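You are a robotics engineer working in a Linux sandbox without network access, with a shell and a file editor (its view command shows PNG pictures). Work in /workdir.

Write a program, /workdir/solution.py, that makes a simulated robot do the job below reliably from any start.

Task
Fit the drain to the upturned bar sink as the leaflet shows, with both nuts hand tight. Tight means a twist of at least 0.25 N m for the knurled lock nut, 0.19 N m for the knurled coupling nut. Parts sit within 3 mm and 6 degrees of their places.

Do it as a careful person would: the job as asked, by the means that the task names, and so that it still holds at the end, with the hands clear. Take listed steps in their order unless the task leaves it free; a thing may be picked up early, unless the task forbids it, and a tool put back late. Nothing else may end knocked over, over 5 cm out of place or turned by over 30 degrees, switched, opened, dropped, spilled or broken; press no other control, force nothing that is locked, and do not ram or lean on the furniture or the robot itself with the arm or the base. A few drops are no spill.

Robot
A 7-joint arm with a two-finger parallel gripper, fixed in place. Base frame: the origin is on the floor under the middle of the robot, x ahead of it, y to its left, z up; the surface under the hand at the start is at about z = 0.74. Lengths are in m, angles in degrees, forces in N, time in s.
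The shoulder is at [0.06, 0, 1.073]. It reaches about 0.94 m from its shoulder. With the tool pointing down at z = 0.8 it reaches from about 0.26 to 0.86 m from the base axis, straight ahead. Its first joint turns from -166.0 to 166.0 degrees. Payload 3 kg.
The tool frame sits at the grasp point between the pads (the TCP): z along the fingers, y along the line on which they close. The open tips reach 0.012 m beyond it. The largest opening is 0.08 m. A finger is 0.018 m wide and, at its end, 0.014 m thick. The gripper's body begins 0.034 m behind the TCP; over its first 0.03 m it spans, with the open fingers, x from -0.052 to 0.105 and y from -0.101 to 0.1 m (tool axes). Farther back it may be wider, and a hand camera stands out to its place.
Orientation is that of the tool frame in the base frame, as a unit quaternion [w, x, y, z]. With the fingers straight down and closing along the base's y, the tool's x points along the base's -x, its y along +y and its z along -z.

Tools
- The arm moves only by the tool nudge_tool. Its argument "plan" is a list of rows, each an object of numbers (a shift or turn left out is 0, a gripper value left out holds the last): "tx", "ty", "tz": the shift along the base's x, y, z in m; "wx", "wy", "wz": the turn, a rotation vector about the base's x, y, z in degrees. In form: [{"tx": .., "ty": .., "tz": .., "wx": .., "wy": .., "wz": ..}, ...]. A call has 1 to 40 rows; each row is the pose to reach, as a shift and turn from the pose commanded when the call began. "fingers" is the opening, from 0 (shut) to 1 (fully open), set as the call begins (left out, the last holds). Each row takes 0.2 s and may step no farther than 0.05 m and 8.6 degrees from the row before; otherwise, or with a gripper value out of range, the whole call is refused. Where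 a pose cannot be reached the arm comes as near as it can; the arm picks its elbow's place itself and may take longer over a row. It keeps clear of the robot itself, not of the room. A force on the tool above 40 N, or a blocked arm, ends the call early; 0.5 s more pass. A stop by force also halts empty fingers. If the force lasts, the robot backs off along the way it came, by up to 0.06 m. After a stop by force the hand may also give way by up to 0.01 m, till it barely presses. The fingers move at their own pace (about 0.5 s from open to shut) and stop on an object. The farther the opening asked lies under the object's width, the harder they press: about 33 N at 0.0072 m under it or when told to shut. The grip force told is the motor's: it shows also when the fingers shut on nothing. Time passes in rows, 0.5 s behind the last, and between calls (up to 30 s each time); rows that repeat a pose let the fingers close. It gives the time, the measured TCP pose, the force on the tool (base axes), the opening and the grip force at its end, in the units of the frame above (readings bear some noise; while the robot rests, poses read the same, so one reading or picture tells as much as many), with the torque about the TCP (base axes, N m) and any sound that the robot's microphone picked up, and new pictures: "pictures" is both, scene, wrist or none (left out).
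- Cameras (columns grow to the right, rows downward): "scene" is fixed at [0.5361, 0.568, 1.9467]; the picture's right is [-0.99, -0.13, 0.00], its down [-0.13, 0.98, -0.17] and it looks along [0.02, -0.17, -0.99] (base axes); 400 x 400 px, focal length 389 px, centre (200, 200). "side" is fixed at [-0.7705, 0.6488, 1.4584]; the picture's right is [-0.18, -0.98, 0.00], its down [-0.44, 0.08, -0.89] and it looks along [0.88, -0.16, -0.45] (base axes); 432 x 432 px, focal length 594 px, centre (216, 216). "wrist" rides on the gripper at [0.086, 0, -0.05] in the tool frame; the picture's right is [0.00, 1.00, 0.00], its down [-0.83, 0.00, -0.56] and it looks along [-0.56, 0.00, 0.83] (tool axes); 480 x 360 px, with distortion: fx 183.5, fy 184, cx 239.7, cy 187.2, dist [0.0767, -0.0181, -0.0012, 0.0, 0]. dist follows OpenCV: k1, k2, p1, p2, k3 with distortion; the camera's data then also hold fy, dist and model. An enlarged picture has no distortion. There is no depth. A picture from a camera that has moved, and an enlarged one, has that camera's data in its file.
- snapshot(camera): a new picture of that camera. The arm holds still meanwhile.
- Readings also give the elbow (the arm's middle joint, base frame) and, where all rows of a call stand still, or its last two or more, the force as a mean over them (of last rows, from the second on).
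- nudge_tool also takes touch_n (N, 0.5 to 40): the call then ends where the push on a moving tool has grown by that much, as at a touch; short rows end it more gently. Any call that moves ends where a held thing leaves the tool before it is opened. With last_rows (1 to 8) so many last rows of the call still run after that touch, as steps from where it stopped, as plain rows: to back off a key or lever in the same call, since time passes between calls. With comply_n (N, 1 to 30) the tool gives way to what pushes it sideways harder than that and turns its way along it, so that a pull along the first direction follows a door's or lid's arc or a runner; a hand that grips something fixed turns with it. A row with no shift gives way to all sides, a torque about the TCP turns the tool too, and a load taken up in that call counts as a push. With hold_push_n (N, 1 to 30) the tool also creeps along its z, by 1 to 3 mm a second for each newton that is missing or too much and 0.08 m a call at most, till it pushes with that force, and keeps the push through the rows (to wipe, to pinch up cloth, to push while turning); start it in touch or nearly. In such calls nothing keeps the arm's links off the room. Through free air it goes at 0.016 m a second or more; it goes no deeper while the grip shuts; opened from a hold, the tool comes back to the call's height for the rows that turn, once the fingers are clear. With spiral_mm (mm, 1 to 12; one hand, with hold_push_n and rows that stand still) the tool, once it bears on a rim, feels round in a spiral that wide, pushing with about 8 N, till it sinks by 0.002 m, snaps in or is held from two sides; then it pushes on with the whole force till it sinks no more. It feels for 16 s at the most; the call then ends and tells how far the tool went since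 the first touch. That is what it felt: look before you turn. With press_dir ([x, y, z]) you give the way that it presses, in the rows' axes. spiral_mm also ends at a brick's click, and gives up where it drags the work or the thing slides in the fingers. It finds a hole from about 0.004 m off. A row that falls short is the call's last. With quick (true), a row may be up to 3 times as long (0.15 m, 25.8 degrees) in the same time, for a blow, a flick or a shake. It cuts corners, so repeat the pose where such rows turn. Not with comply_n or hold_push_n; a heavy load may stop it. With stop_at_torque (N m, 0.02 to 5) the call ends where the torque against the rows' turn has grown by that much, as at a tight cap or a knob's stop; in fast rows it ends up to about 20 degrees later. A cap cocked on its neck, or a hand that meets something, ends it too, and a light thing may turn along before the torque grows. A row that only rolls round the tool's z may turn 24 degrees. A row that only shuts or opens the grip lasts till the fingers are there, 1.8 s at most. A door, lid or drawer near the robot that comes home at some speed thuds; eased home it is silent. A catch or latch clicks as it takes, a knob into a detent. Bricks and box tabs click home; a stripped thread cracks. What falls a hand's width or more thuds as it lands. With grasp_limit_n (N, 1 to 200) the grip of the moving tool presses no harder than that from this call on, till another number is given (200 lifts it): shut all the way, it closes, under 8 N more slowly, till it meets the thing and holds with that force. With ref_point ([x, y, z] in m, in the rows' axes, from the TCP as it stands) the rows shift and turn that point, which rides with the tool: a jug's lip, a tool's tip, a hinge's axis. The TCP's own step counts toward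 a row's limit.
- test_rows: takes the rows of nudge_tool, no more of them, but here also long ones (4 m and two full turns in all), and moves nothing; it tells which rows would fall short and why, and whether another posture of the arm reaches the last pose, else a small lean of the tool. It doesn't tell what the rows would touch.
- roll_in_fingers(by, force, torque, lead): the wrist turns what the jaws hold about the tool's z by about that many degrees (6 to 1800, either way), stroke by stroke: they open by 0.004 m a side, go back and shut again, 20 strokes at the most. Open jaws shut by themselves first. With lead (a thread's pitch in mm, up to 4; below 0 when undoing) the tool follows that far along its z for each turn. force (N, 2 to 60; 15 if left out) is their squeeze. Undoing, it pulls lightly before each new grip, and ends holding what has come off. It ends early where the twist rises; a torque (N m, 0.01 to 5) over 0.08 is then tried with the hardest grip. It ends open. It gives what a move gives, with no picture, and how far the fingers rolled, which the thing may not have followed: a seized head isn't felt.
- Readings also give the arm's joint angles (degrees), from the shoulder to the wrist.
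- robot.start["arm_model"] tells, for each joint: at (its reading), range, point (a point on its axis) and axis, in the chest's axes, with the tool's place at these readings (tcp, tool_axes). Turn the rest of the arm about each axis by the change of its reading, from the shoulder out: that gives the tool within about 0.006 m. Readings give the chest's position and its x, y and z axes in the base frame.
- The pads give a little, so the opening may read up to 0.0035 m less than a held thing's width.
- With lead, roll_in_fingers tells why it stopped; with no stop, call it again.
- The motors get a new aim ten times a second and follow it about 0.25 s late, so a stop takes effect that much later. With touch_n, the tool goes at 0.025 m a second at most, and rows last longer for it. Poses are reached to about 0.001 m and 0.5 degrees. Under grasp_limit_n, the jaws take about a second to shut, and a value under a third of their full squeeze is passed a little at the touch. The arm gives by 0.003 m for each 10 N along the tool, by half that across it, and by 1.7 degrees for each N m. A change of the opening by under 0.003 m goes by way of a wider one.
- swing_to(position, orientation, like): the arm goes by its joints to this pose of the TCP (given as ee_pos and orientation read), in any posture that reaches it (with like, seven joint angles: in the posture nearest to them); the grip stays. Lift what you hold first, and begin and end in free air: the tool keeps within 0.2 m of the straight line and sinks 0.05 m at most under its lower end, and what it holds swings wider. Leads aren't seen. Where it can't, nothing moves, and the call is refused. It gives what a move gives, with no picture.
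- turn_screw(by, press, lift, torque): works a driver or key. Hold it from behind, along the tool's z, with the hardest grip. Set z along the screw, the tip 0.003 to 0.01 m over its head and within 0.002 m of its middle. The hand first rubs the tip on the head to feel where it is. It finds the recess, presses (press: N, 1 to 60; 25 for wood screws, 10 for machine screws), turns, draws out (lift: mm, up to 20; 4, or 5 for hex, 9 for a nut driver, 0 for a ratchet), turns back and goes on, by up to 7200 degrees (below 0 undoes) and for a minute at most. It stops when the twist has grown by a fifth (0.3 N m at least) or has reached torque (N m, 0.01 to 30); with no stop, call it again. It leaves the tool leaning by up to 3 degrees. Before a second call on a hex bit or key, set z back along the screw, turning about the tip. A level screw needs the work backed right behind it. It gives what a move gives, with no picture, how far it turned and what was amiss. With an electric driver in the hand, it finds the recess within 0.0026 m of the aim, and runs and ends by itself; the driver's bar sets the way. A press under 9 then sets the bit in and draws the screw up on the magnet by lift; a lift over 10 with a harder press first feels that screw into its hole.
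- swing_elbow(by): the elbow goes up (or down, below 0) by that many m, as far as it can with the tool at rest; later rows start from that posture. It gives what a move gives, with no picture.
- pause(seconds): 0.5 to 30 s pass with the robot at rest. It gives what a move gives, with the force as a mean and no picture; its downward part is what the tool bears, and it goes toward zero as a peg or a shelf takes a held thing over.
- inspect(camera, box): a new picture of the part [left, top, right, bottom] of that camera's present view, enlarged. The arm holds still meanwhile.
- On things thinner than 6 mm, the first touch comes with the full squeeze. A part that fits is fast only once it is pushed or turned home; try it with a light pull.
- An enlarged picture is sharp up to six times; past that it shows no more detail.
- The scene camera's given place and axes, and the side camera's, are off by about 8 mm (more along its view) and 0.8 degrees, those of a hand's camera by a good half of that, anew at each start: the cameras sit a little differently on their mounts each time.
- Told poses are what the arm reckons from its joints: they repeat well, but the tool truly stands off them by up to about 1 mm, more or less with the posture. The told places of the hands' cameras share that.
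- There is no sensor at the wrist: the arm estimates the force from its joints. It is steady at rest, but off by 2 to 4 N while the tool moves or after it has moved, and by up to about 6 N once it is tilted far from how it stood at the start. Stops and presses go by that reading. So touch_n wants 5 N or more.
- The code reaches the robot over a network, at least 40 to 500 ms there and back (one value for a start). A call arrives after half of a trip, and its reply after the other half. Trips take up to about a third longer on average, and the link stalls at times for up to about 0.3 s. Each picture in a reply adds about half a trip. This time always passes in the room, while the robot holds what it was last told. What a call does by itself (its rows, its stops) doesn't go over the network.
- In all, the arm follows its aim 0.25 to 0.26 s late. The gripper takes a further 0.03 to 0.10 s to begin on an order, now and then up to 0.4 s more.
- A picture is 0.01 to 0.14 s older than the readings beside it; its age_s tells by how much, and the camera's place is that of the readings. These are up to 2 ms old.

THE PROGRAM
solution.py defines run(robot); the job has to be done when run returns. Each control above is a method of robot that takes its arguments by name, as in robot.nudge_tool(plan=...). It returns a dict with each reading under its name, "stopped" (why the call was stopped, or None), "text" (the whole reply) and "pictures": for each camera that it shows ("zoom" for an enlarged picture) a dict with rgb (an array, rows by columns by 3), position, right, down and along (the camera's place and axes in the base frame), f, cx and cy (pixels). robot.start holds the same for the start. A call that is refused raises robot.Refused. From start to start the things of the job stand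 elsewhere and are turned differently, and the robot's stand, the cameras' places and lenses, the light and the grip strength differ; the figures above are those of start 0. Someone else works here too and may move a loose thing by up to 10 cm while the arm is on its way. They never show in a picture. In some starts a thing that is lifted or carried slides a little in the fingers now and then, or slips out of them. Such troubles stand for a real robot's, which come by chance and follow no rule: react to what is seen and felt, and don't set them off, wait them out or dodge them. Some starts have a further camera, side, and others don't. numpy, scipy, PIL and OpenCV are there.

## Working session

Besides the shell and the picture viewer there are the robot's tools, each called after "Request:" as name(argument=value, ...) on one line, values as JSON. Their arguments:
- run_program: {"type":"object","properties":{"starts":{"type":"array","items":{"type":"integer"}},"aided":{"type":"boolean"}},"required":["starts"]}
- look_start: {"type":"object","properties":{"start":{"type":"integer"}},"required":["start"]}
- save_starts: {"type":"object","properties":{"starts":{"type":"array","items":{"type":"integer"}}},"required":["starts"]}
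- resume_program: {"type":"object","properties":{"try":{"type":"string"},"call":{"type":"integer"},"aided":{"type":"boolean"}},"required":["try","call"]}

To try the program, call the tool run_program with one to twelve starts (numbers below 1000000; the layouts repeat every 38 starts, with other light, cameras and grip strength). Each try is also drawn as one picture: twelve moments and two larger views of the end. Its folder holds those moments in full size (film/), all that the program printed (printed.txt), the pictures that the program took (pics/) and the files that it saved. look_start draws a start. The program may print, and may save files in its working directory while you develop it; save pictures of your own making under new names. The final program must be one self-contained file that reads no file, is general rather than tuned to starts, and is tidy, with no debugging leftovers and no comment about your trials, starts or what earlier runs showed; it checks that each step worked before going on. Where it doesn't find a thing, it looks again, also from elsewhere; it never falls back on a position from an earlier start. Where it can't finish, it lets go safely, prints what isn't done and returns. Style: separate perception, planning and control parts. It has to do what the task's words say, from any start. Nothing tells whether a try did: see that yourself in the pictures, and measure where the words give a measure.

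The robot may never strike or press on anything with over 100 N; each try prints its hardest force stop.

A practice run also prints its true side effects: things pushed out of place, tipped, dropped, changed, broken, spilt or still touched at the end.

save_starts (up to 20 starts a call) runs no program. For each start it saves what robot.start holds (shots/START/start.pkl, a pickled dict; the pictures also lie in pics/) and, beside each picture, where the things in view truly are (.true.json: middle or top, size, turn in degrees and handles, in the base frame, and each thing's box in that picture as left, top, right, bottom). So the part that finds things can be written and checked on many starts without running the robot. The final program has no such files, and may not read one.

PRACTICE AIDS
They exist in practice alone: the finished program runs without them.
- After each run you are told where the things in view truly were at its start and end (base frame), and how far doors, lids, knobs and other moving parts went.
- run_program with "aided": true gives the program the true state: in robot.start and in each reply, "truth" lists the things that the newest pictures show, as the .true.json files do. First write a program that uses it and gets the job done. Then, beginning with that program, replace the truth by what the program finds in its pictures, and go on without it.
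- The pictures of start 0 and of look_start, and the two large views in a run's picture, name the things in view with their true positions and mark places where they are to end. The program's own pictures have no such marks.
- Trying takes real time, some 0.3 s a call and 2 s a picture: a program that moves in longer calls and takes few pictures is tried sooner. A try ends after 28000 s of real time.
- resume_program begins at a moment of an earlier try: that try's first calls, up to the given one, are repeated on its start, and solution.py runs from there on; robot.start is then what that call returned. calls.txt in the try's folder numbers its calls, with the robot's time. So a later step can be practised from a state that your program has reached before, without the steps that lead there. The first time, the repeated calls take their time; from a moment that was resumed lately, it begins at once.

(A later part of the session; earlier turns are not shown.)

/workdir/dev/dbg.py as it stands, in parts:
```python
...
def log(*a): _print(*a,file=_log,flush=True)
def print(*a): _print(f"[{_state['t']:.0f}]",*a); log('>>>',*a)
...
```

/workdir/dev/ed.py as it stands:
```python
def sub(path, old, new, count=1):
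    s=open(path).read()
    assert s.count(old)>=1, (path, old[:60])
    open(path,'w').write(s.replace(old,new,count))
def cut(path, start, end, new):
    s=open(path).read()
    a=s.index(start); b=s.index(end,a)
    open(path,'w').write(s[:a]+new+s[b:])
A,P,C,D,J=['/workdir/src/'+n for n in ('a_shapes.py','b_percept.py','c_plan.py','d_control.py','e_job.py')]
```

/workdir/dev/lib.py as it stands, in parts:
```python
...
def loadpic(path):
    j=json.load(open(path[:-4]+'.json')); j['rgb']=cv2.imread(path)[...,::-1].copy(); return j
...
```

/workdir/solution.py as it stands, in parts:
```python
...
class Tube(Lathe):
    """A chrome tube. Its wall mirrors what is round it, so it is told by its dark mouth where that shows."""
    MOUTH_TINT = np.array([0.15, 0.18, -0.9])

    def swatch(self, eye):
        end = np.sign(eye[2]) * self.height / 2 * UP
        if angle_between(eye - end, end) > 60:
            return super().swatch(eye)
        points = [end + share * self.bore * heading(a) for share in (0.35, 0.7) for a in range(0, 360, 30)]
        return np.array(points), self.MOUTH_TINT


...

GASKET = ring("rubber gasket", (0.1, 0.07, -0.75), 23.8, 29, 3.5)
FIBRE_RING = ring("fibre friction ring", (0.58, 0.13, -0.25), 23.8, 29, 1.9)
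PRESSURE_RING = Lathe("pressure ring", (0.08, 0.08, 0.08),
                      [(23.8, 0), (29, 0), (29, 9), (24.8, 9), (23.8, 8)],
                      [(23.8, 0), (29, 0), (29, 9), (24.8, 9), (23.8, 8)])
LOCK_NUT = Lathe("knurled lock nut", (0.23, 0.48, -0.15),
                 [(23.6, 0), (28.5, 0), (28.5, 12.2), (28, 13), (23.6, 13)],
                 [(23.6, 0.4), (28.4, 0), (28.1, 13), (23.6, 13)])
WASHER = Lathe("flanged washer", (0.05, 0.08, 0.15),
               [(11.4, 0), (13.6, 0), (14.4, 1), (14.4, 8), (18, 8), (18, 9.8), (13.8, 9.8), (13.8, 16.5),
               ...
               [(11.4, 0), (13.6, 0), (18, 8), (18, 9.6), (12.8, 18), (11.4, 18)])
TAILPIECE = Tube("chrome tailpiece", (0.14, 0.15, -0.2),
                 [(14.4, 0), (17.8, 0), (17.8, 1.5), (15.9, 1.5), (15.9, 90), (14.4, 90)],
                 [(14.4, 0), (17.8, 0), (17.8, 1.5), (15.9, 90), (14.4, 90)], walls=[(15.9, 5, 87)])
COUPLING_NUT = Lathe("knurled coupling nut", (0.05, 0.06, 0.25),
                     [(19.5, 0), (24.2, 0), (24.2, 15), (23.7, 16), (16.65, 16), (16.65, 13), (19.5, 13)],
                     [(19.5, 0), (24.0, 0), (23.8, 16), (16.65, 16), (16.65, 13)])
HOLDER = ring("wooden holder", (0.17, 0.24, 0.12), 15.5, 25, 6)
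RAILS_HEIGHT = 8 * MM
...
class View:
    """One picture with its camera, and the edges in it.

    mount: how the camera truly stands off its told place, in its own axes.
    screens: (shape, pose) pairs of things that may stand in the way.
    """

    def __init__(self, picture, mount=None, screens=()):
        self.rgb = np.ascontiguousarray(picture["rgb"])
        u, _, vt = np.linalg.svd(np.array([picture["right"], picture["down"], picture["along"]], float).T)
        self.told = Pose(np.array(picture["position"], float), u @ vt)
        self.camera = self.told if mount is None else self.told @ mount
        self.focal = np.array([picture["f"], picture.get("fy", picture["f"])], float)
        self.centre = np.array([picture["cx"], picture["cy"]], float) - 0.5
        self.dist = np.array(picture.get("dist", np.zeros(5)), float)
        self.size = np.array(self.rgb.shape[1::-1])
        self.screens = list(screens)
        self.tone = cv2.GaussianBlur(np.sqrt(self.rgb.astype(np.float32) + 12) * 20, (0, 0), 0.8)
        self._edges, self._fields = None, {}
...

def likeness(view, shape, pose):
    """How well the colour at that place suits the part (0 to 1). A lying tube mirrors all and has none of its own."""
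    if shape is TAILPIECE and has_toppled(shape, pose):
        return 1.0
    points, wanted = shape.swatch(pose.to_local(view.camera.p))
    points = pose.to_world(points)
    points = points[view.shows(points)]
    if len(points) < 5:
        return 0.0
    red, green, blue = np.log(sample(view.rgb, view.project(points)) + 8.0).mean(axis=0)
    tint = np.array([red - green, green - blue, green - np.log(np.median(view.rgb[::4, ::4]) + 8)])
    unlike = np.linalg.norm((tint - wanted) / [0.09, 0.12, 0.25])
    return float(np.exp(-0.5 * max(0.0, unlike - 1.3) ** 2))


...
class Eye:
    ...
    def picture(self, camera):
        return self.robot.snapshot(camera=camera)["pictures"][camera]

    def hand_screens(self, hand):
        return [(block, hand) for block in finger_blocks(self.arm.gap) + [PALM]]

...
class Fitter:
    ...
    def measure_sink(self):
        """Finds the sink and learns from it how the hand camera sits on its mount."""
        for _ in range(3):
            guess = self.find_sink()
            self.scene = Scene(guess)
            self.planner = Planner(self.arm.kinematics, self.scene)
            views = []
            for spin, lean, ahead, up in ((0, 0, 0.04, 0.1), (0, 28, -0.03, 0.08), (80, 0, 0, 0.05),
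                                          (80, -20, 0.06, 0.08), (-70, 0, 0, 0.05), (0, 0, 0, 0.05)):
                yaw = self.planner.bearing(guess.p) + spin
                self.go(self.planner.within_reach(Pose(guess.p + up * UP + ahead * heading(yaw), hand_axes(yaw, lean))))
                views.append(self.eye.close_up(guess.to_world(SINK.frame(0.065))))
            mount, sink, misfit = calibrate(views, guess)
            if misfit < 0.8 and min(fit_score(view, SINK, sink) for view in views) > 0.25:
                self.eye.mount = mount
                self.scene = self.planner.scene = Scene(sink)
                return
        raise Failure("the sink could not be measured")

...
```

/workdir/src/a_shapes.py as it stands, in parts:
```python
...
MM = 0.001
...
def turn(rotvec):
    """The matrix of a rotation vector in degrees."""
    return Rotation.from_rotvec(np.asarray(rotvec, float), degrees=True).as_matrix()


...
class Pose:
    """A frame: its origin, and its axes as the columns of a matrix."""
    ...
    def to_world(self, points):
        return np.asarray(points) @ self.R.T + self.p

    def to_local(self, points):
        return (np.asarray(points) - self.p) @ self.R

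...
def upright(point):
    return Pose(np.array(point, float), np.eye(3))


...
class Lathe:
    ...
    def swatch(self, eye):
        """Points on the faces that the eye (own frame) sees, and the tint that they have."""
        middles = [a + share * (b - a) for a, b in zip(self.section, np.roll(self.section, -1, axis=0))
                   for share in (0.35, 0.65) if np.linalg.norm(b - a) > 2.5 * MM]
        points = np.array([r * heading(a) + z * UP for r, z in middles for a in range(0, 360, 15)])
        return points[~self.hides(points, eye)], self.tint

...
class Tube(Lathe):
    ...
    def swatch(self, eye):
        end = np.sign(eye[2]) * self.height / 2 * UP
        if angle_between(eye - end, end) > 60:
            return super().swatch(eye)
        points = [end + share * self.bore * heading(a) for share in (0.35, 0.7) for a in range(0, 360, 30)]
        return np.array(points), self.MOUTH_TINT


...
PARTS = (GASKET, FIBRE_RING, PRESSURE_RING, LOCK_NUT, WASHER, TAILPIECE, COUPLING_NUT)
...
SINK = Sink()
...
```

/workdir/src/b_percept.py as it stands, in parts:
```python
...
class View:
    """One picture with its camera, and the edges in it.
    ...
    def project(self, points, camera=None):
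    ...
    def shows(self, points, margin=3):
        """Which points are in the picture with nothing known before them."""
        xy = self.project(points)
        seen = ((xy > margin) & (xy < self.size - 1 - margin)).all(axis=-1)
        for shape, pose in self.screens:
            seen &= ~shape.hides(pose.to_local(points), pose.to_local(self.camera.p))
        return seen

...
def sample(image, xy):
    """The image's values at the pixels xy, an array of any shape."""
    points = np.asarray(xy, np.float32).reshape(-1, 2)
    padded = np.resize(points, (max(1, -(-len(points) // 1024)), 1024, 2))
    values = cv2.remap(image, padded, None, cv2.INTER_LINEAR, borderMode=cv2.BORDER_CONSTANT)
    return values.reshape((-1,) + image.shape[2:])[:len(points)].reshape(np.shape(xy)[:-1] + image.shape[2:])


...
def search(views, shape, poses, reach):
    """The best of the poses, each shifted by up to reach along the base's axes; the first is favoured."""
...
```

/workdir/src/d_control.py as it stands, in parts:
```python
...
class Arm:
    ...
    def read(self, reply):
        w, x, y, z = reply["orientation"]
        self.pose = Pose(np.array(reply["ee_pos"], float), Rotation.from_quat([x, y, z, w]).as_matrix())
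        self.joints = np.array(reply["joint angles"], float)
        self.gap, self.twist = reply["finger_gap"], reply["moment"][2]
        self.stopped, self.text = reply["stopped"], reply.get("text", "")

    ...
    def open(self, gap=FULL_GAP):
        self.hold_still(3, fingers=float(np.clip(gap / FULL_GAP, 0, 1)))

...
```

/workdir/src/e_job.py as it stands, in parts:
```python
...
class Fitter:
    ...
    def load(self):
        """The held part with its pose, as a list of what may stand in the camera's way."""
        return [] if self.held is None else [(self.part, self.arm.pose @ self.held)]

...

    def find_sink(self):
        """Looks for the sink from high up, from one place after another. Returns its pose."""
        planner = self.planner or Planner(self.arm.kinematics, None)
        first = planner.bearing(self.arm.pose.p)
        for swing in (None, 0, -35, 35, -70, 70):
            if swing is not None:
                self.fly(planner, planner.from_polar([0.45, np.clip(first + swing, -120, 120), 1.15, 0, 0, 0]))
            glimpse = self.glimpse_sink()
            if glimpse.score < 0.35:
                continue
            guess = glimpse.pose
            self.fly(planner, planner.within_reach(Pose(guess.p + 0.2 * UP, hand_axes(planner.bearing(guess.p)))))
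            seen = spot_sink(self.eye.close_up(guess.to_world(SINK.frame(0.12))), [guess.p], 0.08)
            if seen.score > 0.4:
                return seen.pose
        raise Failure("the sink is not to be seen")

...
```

```bash
cd /workdir/dev && cat > t29.py <<'E'
from lib import *
import re,glob,json,pickle
from multiprocessing import Pool
num=lambda s:np.array([float(x) for x in s.split()])
NAMES={p.name:p for p in PARTS}
def one(d):
    out=[]
    try: L=open(d+'/log.txt').read().split('\n')
    except: return out
    zs=sorted(glob.glob(d+'/pics/*_zoom.png'))
    if not zs: return out
    small=np.array([cv2.resize(cv2.imread(z),(48,36),interpolation=cv2.INTER_AREA) for z in zs]).astype(float)
    mount=None; seen={}
    for i,l in enumerate(L):
        m=re.search(r'measure_sink.*mount \[([^\]]*)\] \[([^\]]*)\] sink \[([^\]]*)\]',l)
        if m: mount=Pose(num(m.group(1))*MM,turn(num(m.group(2)))); sink=num(m.group(3))*MM
        m=re.search(r'#(\d+) (look_at_seat|confirm|check_sink).*: (.*) fit (\S+) col (\S+) p\[([^\]]*)\] tilt (\S+)',l)
        if m and mount is not None and float(m[4])>0.5 and float(m[7])<3:
            key=(m[2],m[3]); seen[key]=seen.get(key,0)+1
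            if seen[key]>3: continue
            im=cv2.resize(cv2.imread(d+f'/d{int(m.group(1)):03d}_{m[2]}.jpg'),(48,36),interpolation=cv2.INTER_AREA)
            e=np.abs(small-im).mean(axis=(1,2,3)); k=e.argmin()
            out.append(dict(run=d.split('/')[-1],n=int(m[1]),file=zs[k],err=e[k],mount=(mount.p,mount.R),kind=m[2],part=m[3],fit=float(m[4]),col=float(m[5]),p=num(m[6])*MM))
    return out
if __name__=='__main__':
    ds=[d for d in sorted(glob.glob('/workdir/runs/0[345]*_start*')) if d.split('/')[-1][:3] in('037','038','049','050','051')]
    with Pool(6) as p: out=sum(p.map(one,ds),[])
    pickle.dump(out,open('/tmp/seats.pkl','wb')); print(len(out))
E
time python3 t29.py; nproc
cat > t30.py <<'E'
from lib import *
import pickle,collections
out=pickle.load(open('/tmp/seats.pkl','rb'))
NAMES={p.name:p for p in PARTS}
T=collections.defaultdict(list)
for o in out:
    if o['part'] not in NAMES: continue
    part=NAMES[o['part']]; view=View(loadpic(o['file']),Pose(*o['mount'])); pose=upright(o['p'])
    if o['kind']=='look_at_seat': view.screens=[(SINK.SPUD,Pose(np.array([*o['p'][:2],0.9075]),np.eye(3)))] if hasattr(SINK,'SPUD') else []
    pts,w=part.swatch(pose.to_local(view.camera.p)); pts=pose.to_world(pts); pts=pts[view.shows(pts)]
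    if len(pts)<5: continue
    r,g,b=np.log(sample(view.rgb,view.project(pts))+8.0).mean(axis=0)
    T[o['kind'],o['part']].append((r-g,g-b,g-np.log(np.median(view.rgb[::4,::4])+8),np.exp(g)-8,o['col'],int(o['run'].split('start')[1])))
np.set_printoptions(precision=2)
for k in sorted(T):
    v=np.array(T[k]); print(k,len(v),NAMES[k[1]].tint); print(np.percentile(v[:,:4],[0,5,50,95,100],axis=0).T)
    if 'gasket' in k[1]: print(v[np.argsort(v[:,4])[:8]])
E
python3 t30.py; grep -n "SPUD" ../src/a_shapes.py
```

```text
2080
2
('confirm', 'chrome tailpiece') 171 [ 0.14  0.15 -0.2 ]
[[-0.03  0.06  0.14  0.21  0.25]
 [-0.08  0.05  0.16  0.21  0.27]
 [-1.4  -1.3  -1.08 -0.64 -0.13]
 [21.36 26.95 36.01 58.31 89.04]]
('confirm', 'fibre friction ring') 180 [ 0.58  0.13 -0.25]
[[  0.51   0.58   0.65   0.7    0.73]
 [  0.04   0.07   0.14   0.2    0.22]
 [ -0.35  -0.33  -0.28  -0.24  -0.16]
 [ 78.44  85.09 100.46 119.07 130.18]]
('confirm', 'flanged washer') 174 [0.05 0.08 0.15]
[[ -0.08   0.     0.06   0.11   0.15]
 [  0.01   0.03   0.09   0.16   0.17]
 [ -0.18  -0.07   0.1    0.2    0.29]
 [ 92.92 104.6  138.39 171.96 212.81]]
('confirm', 'knurled coupling nut') 173 [0.05 0.06 0.25]
[[ -0.08   0.01   0.06   0.12   0.15]
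 [ -0.01   0.02   0.09   0.15   0.16]
 [ -0.11   0.02   0.14   0.28   0.35]
 [110.   118.83 149.14 176.29 195.72]]
('confirm', 'knurled lock nut') 177 [ 0.23  0.48 -0.15]
[[  0.09   0.16   0.26   0.36   0.39]
 [  0.31   0.35   0.56   0.67   0.7 ]
 [ -0.56  -0.49  -0.22  -0.03   0.06]
 [ 60.59  72.76 108.94 145.66 166.67]]
('confirm', 'pressure ring') 170 [0.08 0.08 0.08]
[[ -0.05   0.03   0.08   0.14   0.23]
 [  0.01   0.04   0.1    0.16   0.19]
 [ -0.29  -0.21  -0.06   0.08   0.11]
 [ 86.92 108.59 136.49 161.98 175.21]]
('confirm', 'rubber gasket') 180 [ 0.1   0.07 -0.75]
[[-0.07 -0.    0.07  0.14  0.19]
 [-0.05 -0.02  0.05  0.11  0.16]
 [-0.88 -0.83 -0.74 -0.65 -0.53]
 [37.76 41.77 55.16 73.56 87.15]]
[[ -0.07  -0.03  -0.81  51.77   0.69 101.  ]
 [ -0.07  -0.02  -0.65  55.15   0.76 101.  ]
 [ -0.07  -0.02  -0.72  54.53   0.79 101.  ]
 [ -0.07  -0.02  -0.75  51.56   0.8   81.  ]
 [ -0.04   0.01  -0.76  53.53   0.91  81.  ]
 [ -0.04   0.01  -0.76  66.55   0.93  81.  ]
 [ -0.02  -0.05  -0.78  43.81   0.96  91.  ]
 [ -0.    -0.04  -0.8   42.42   0.98 105.  ]]
('look_at_seat', 'chrome tailpiece') 74 [ 0.14  0.15 -0.2 ]
[[-0.01 -0.01  0.06  0.13  0.17]
 [-0.    0.04  0.09  0.18  0.18]
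 [-1.14 -1.06 -0.92 -0.79 -0.76]
 [36.31 37.06 47.98 61.63 65.54]]
('look_at_seat', 'fibre friction ring') 57 [ 0.58  0.13 -0.25]
[[ 0.49  0.52  0.61  0.65  0.7 ]
 [ 0.03  0.05  0.12  0.18  0.2 ]
 [-0.61 -0.55 -0.45 -0.35 -0.33]
 [44.07 47.18 61.07 76.28 83.36]]
('look_at_seat', 'flanged washer') 57 [0.05 0.08 0.15]
[[ -0.02  -0.01   0.04   0.1    0.13]
 [  0.01   0.03   0.08   0.15   0.16]
 [ -0.72  -0.6   -0.49  -0.38  -0.29]
 [ 46.27  48.86  64.62  93.89 111.19]]
('look_at_seat', 'knurled coupling nut') 135 [0.05 0.06 0.25]
[[ -0.04  -0.02   0.04   0.09   0.13]
 [ -0.03   0.     0.06   0.12   0.14]
 [  0.19   0.22   0.32   0.47   0.67]
 [111.85 129.11 176.81 217.92 236.95]]
('look_at_seat', 'knurled lock nut') 124 [ 0.23  0.48 -0.15]
[[  0.14   0.17   0.23   0.29   0.31]
 [  0.39   0.45   0.52   0.6    0.66]
 [ -0.28  -0.22  -0.07   0.12   0.18]
 [ 58.1   66.97  85.24 104.14 120.7 ]]
('look_at_seat', 'pressure ring') 60 [0.08 0.08 0.08]
[[ -0.09  -0.03   0.03   0.08   0.1 ]
 [ -0.05  -0.02   0.03   0.08   0.09]
 [ -0.01   0.01   0.12   0.22   0.27]
 [ 76.05  91.82 111.7  137.13 160.23]]
('look_at_seat', 'rubber gasket') 69 [ 0.1   0.07 -0.75]
[[-0.11 -0.1   0.03  0.09  0.12]
 [-0.07 -0.06  0.02  0.08  0.08]
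 [-0.88 -0.81 -0.67 -0.51 -0.31]
 [32.69 35.8  45.76 62.7  81.41]]
[[ -0.11  -0.06  -0.31  81.41   0.22  81.  ]
 [ -0.11  -0.06  -0.38  63.33   0.31  81.  ]
 [ -0.11  -0.06  -0.7   50.23   0.35 101.  ]
 [ -0.11  -0.07  -0.63  39.54   0.38 101.  ]
 [ -0.09  -0.06  -0.77  42.53   0.48 101.  ]
 [ -0.09  -0.03  -0.88  45.76   0.54  81.  ]
 [ -0.02  -0.05  -0.48  40.77   0.82  91.  ]
 [ -0.02  -0.06  -0.64  44.99   0.84 105.  ]]
312:    SPUD_HEIGHT = 48 * MM
316:    SPUD = Lathe("spud", (0.1, 0.1, 0),
320:    SPUD_MIDDLE = np.array([0, 0, -SPUD_HEIGHT / 2])
326:        return np.array([(x, y, -self.SPUD_HEIGHT) for x in (-half, half) for y in (-half, half)] + [(0, 0, 0.02)])
329:        points, tangents = self.SPUD.outline(eye - self.SPUD_MIDDLE, step / 3)
330:        points, tangents = [points + self.SPUD_MIDDLE], [tangents]
341:        return self.SPUD.hides(points - self.SPUD_MIDDLE, eye - self.SPUD_MIDDLE) | self.BOWL.hides(points, eye)
real	0m25.780s
user	0m46.733s
sys	0m3.118s
```

```bash
cd /workdir/dev && sed -n 262,366p ../src/a_shapes.py; cat ../src/d_control.py | sed -n 95,140p; cat > t31.py <<'E'
from lib import *
import pickle,collections,re
out=pickle.load(open('/tmp/seats.pkl','rb'))
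NAMES={p.name:p for p in PARTS}
cast={}
for run in sorted({o['run'] for o in out}):
    zs=sorted(glob.glob(f'/workdir/runs/{run}/pics/*_zoom.png'))
    L=open(f'/workdir/runs/{run}/log.txt').read()
    k=L[:L.index('measure_sink')].count('find_sink')
    c=[]
    for z in zs[k:k+6]:
        im=np.log(cv2.imread(z)[...,::-1].reshape(-1,3)+8.0)
        c.append(np.median(-np.diff(im,axis=1),axis=0))
    cast[run]=np.median(c,axis=0)
    if run.endswith(('101','81','91','75')): print(run,np.round(c,2).T)
C_=np.array(list(cast.values())); print(np.percentile(C_,[0,5,50,95,100],axis=0).T)
T=collections.defaultdict(list)
for o in out:
    if o['part'] not in NAMES: continue
    part=NAMES[o['part']]; view=View(loadpic(o['file']),Pose(*o['mount'])); pose=upright(o['p'])
    if o['kind']=='look_at_seat': view.screens=[(SINK.SPUD,Pose(np.array([*o['p'][:2],0.9075-0.024]),np.eye(3)))]
    pts,w=part.swatch(pose.to_local(view.camera.p)); pts=pose.to_world(pts); pts=pts[view.shows(pts)]
    if len(pts)<5: continue
    r,g,b=np.log(sample(view.rgb,view.project(pts))+8.0).mean(axis=0)
    T[o['kind'],o['part']].append((r-g,g-b,*(np.array([r-g,g-b])-cast[o['run']]),g-np.log(np.median(view.rgb[::4,::4])+8)))
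np.set_printoptions(precision=2)
for k in sorted(T):
    v=np.array(T[k]); print(k,len(v),NAMES[k[1]].tint,'std',v.std(axis=0).round(3),'med',np.median(v,axis=0)[2:],'min',v.min(axis=0)[2:],'max',v.max(axis=0)[2:])
E
python3 t31.py
```

```text
WIDE_RINGS = (GASKET, FIBRE_RING, PRESSURE_RING, LOCK_NUT)
PARTS = (GASKET, FIBRE_RING, PRESSURE_RING, LOCK_NUT, WASHER, TAILPIECE, COUPLING_NUT)
PITCH = 2.2 * MM


def top_side(part, pose):
    """The direction in which the part's top lies. The wide rings are the same from both sides."""
    return -pose.axis if part in WIDE_RINGS and pose.axis[2] < 0 else pose.axis


def tilt(part, pose):
    return angle_between(top_side(part, pose), UP)


def has_toppled(part, pose):
    return tilt(part, pose) > 40


def lies_on_its_side(part, pose):
    return 40 < tilt(part, pose) < 140


class Handling:
    """How a part is held and where it goes, in mm and N.

    width: what the fingers close on. toe: the height of the fingertips over the part's foot.
    entry: the top of what it has to pass; seat: where its foot comes to rest; both over the spud's mouth.
    """

    def __init__(self, force, width, toe, entry, seat):
        self.force = force
        self.width, self.toe, self.entry, self.seat = np.array([width, toe, entry, seat]) * MM


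HANDLING = {GASKET: Handling(15, 5.2, -4.5, 0, -48),
            FIBRE_RING: Handling(8, 58, -4.5, 0, -44.5),
            PRESSURE_RING: Handling(25, 58, 1.5, 0, -42.6),
            LOCK_NUT: Handling(25, 57, 2.5, 0, -27),
            WASHER: Handling(15, 27.6, 11.5, 0, -8),
            TAILPIECE: Handling(25, 31.8, 56, 10, 1.9),
            COUPLING_NUT: Handling(20, 48.4, 3, 92, 0)}
TIGHT_SEAT = {LOCK_NUT: -33.6 * MM, COUPLING_NUT: -8 * MM}
TIGHT_TWIST = {LOCK_NUT: 0.25, COUPLING_NUT: 0.19}
LONGEST_STROKE = {LOCK_NUT: 145, COUPLING_NUT: 70}
TRIAL_STROKE = 40


class Sink:
    """The upturned sink. Its frame sits in the mouth of the spud; the label lies toward -y."""
    name = "bar sink"
    SPUD_HEIGHT = 48 * MM
    SHOULDER = -24 * MM
    HEIGHT = 158 * MM
    BOARD_THICKNESS = 9 * MM
    SPUD = Lathe("spud", (0.1, 0.1, 0),
                 [(15, 0), (22.7, 0), (22.7, 21.5), (18, 26), (18, 34), (18.7, 35), (18.7, 46.5), (17.6, 48), (16, 48),
                  (15, 47)],
                 [(15, 47)])
    SPUD_MIDDLE = np.array([0, 0, -SPUD_HEIGHT / 2])
    BOWL = Block(np.array([-100, -100, -158]) * MM, np.array([100, 100, -50]) * MM)
    PATCHES = np.array([(42, 82, -55, 55, -47.4), (-82, -42, -55, 55, -47.4), (-35, 35, -75, -55, -47.7)]) * MM

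    def frame(self, half):
        """Points round the spud and the bottom, out to half on each side."""
        return np.array([(x, y, -self.SPUD_HEIGHT) for x in (-half, half) for y in (-half, half)] + [(0, 0, 0.02)])

    def outline(self, eye, step):
        points, tangents = self.SPUD.outline(eye - self.SPUD_MIDDLE, step / 3)
        points, tangents = [points + self.SPUD_MIDDLE], [tangents]
        for left, right, near, far, z in self.PATCHES:
            corners = np.array([(left, near, z), (right, near, z), (right, far, z), (left, far, z)])
            for a, b in zip(corners, np.roll(corners, -1, axis=0)):
                length = np.linalg.norm(b - a)
                along = np.arange(2 * MM, length - MM, 1.5 * step)
                points.append(a + along[:, None] * unit(b - a))
                tangents.append(np.tile(unit(b - a), (len(along), 1)))
        return np.vstack(points), np.vstack(tangents)

    def hides(self, points, eye):
        return self.SPUD.hides(points - self.SPUD_MIDDLE, eye - self.SPUD_MIDDLE) | self.BOWL.hides(points, eye)


SINK = Sink()
TIP = 12 * MM
FULL_GAP = 0.08


def finger_blocks(gap):
    """The two fingers in the tool frame."""
    blocks = []
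    for side in (-1, 1):
        for x, inner, outer, low, high in ((9.5, -1.5, 14, -11, 12), (10.5, 5, 21, -22, -11), (11, 10, 27, -36, -22)):
            blocks.append(Block([-x * MM, side * (gap / 2 + inner * MM), low * MM],
                                [x * MM, side * (gap / 2 + outer * MM), high * MM]))
    return blocks


PALM = Block(np.array([-20, -102, -100]) * MM, np.array([20, 102, -34]) * MM)
BODY_BLOCKS = (PALM,
               Block(np.array([-53, -30, -100]) * MM, np.array([-28, 30, -58]) * MM),
               Block(np.array([68, -16, -80]) * MM, np.array([106, 16, -38]) * MM),
               Block(np.array([20, -7, -102]) * MM, np.array([75, 7, -65]) * MM),
               Block(np.array([-46, -46, -260]) * MM, np.array([46, 46, -100]) * MM))


        for _ in range(count):
            self.hold_still(1)
            readings.append(self.twist)
        return float(np.mean(readings))

    def open(self, gap=FULL_GAP):
        self.hold_still(3, fingers=float(np.clip(gap / FULL_GAP, 0, 1)))

    def grip(self, force, gap=0.0):
        self.hold_still(8, fingers=float(gap / FULL_GAP), grasp_limit_n=float(force))


class Eye:
    """The cameras."""

    def __init__(self, robot, arm):
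        self.robot, self.arm = robot, arm
        self.lens = View(self.picture("wrist"))
        self.told_on_tool = arm.pose.inverse() @ self.lens.told
        self.mount = upright(np.zeros(3))

    def picture(self, camera):
        return self.robot.snapshot(camera=camera)["pictures"][camera]

    def hand_screens(self, hand):
        return [(block, hand) for block in finger_blocks(self.arm.gap) + [PALM]]

    def preview(self, hand, screens=()):
        """The hand camera as it would stand with the hand at that pose."""
        return self.lens.seen_from(hand @ self.told_on_tool @ self.mount, self.hand_screens(hand) + list(screens))

    def overviews(self):
        """Whole pictures of the fixed camera and of the hand's."""
        return View(self.picture("scene")), View(self.picture("wrist"), self.mount, self.hand_screens(self.arm.pose))

    def close_up(self, points, screens=()):
        """An enlarged picture of the hand camera round the points."""
        xy = self.preview(self.arm.pose).project(np.array(points)).clip(0, self.lens.size)
        middle, half = (xy.max(axis=0) + xy.min(axis=0)) / 2, (xy.max(axis=0) - xy.min(axis=0)) / 2
        half = self.lens.size / 2 * np.clip((half / (self.lens.size / 2)).max(), 1 / 6, 1)
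        middle = np.clip(middle, half, self.lens.size - half)
        box = [int(v) for v in np.r_[middle - half, middle + half]]
        picture = self.robot.inspect(camera="wrist", box=box)["pictures"]["zoom"]
        return View(picture, self.mount, self.hand_screens(self.arm.pose) + list(screens))


038_start81 [[-0.08 -0.08 -0.1  -0.09 -0.08 -0.09]
 [-0.01 -0.01 -0.05 -0.03 -0.02 -0.02]]
050_start75 [[0.1  0.1  0.1  0.1  0.1  0.1 ]
 [0.06 0.05 0.05 0.06 0.05 0.05]]
050_start91 [[-0.05 -0.05 -0.04 -0.05 -0.05 -0.05]
 [-0.05 -0.05 -0.07 -0.06 -0.05 -0.05]]
051_start101 [[-0.11 -0.12 -0.12 -0.12 -0.12 -0.12]
 [-0.05 -0.08 -0.08 -0.07 -0.07 -0.08]]
[[-0.1169 -0.0441  0.0185  0.0625  0.0974]
 [-0.0729 -0.0418  0.0059  0.0544  0.0576]]
('confirm', 'chrome tailpiece') 171 [ 0.14  0.15 -0.2 ] std [0.05 0.05 0.04 0.05 0.19] med [ 0.13  0.15 -1.08] min [-0.03 -0.05 -1.4 ] max [ 0.18  0.23 -0.13]
('confirm', 'fibre friction ring') 180 [ 0.58  0.13 -0.25] std [0.04 0.04 0.02 0.02 0.03] med [ 0.63  0.14 -0.28] min [ 0.53  0.08 -0.35] max [ 0.67  0.18 -0.16]
('confirm', 'flanged washer') 174 [0.05 0.08 0.15] std [0.03 0.04 0.01 0.01 0.08] med [0.04 0.09 0.1 ] min [ 0.01  0.05 -0.18] max [0.08 0.13 0.29]
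('confirm', 'knurled coupling nut') 173 [0.05 0.06 0.25] std [0.04 0.04 0.01 0.01 0.08] med [0.04 0.08 0.14] min [ 0.02  0.04 -0.11] max [0.07 0.11 0.35]
('confirm', 'knurled lock nut') 177 [ 0.23  0.48 -0.15] std [0.06 0.1  0.04 0.09 0.14] med [ 0.24  0.56 -0.22] min [ 0.15  0.31 -0.56] max [0.34 0.7  0.06]
('confirm', 'pressure ring') 170 [0.08 0.08 0.08] std [0.04 0.03 0.01 0.02 0.09] med [ 0.07  0.09 -0.06] min [ 0.02  0.03 -0.29] max [0.13 0.15 0.11]
('confirm', 'rubber gasket') 180 [ 0.1   0.07 -0.75] std [0.04 0.04 0.02 0.02 0.06] med [ 0.05  0.04 -0.74] min [ 0.02 -0.01 -0.88] max [ 0.11  0.1  -0.53]
('look_at_seat', 'chrome tailpiece') 74 [ 0.14  0.15 -0.2 ] std [0.04 0.04 0.02 0.03 0.08] med [ 0.04  0.09 -0.92] min [ 0.    0.04 -1.14] max [ 0.09  0.15 -0.76]
('look_at_seat', 'fibre friction ring') 57 [ 0.58  0.13 -0.25] std [0.04 0.04 0.02 0.02 0.07] med [ 0.58  0.11 -0.45] min [ 0.54  0.07 -0.61] max [ 0.62  0.15 -0.33]
('look_at_seat', 'flanged washer') 57 [0.05 0.08 0.15] std [0.03 0.03 0.01 0.01 0.08] med [0.03 0.07 0.04] min [ 0.01  0.04 -0.14] max [0.05 0.09 0.22]
('look_at_seat', 'knurled coupling nut') 135 [0.05 0.06 0.25] std [0.03 0.04 0.01 0.01 0.08] med [0.05 0.09 0.12] min [ 0.02  0.04 -0.01] max [0.07 0.13 0.38]
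('look_at_seat', 'knurled lock nut') 124 [ 0.23  0.48 -0.15] std [0.04 0.05 0.02 0.04 0.13] med [ 0.21  0.49 -0.11] min [ 0.16  0.41 -0.33] max [0.26 0.59 0.19]
('look_at_seat', 'pressure ring') 60 [0.08 0.08 0.08] std [0.04 0.03 0.01 0.01 0.07] med [0.01 0.02 0.13] min [-0.01 -0.01 -0.02] max [0.04 0.04 0.28]
('look_at_seat', 'rubber gasket') 69 [ 0.1   0.07 -0.75] std [0.05 0.04 0.01 0.01 0.1 ] med [ 0.01  0.01 -0.7 ] min [-0.02 -0.04 -0.88] max [ 0.03  0.03 -0.31]
```

```bash
cd /workdir && cat > /tmp/e.py <<'E'
exec(open('/workdir/dev/ed.py').read())
sub(P,'''    screens: (shape, pose) pairs of things that may stand in the way.
    """

    def __init__(self, picture, mount=None, screens=()):
        self.rgb = np.ascontiguousarray(picture["rgb"])
''','''    screens: (shape, pose) pairs of things that may stand in the way.
    cast: the tint that the light and the camera give to what is grey.
    """

    def __init__(self, picture, mount=None, screens=(), cast=0.0):
        self.rgb, self.cast = np.ascontiguousarray(picture["rgb"]), cast
''')
sub(P,'''def likeness(view, shape, pose):''','''def colour_cast(views):
    """The tint of pictures that show mostly the grey sink."""
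    red, green, blue = np.log(np.vstack([view.rgb[::4, ::4].reshape(-1, 3) for view in views]) + 8.0).T
    return np.array([np.median(red - green), np.median(green - blue), 0])


def likeness(view, shape, pose):''')
sub(P,"unlike = np.linalg.norm((tint - wanted) /","unlike = np.linalg.norm((tint - view.cast - wanted) /")
sub(D,"        self.mount = upright(np.zeros(3))\n","        self.mount, self.cast = upright(np.zeros(3)), 0.0\n")
sub(D,"self.hand_screens(self.arm.pose) + list(screens))\n","self.hand_screens(self.arm.pose) + list(screens), self.cast)\n")
sub(J,"                self.eye.mount = mount\n","                self.eye.mount, self.eye.cast = mount, colour_cast(views)\n")
sub(J,"learns from it how the hand camera sits on its mount.","learns from it how the hand camera sits on its mount and how it shows grey.")
sub(A,"(0.1, 0.07, -0.75)","(0.04, 0.03, -0.72)")
sub(A,"(0.58, 0.13, -0.25)","(0.59, 0.13, -0.3)")
sub(A,"(0.08, 0.08, 0.08)","(0.05, 0.06, 0.04)")
sub(A,"(0.23, 0.48, -0.15)","(0.22, 0.52, -0.18)")
sub(A,"(0.05, 0.08, 0.15)","(0.04, 0.08, 0.12)")
sub(A,"(0.05, 0.06, 0.25)","(0.04, 0.07, 0.2)")
sub(A,"(0.14, 0.15, -0.2)","(0.12, 0.14, -0.2)")
sub(A,"(0.17, 0.24, 0.12)","(0.15, 0.23, 0.12)")
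sub(A,"[0.15, 0.18, -0.9]","[0.1, 0.13, -0.93]")
E
python3 /tmp/e.py && bash dev/build.sh dev/dbg.py; cat dev/build.sh; grep -n "self.cast" src/*.py; tail -3 solution.py
```

```text
#!/bin/bash
# build.sh [extra files]: solution.py = src/*.py + extras
cd /workdir; cat src/*.py "$@" > solution.py; python3 -c "compile(open('solution.py').read(),'s','exec')"
src/b_percept.py:17:        self.rgb, self.cast = np.ascontiguousarray(picture["rgb"]), cast
src/d_control.py:114:        self.mount, self.cast = upright(np.zeros(3)), 0.0
src/d_control.py:138:        return View(picture, self.mount, self.hand_screens(self.arm.pose) + list(screens), self.cast)
    try: _run(robot)
    except Exception: log(_tb.format_exc()); raise
    finally: log('real time',_time.time()-t)
```

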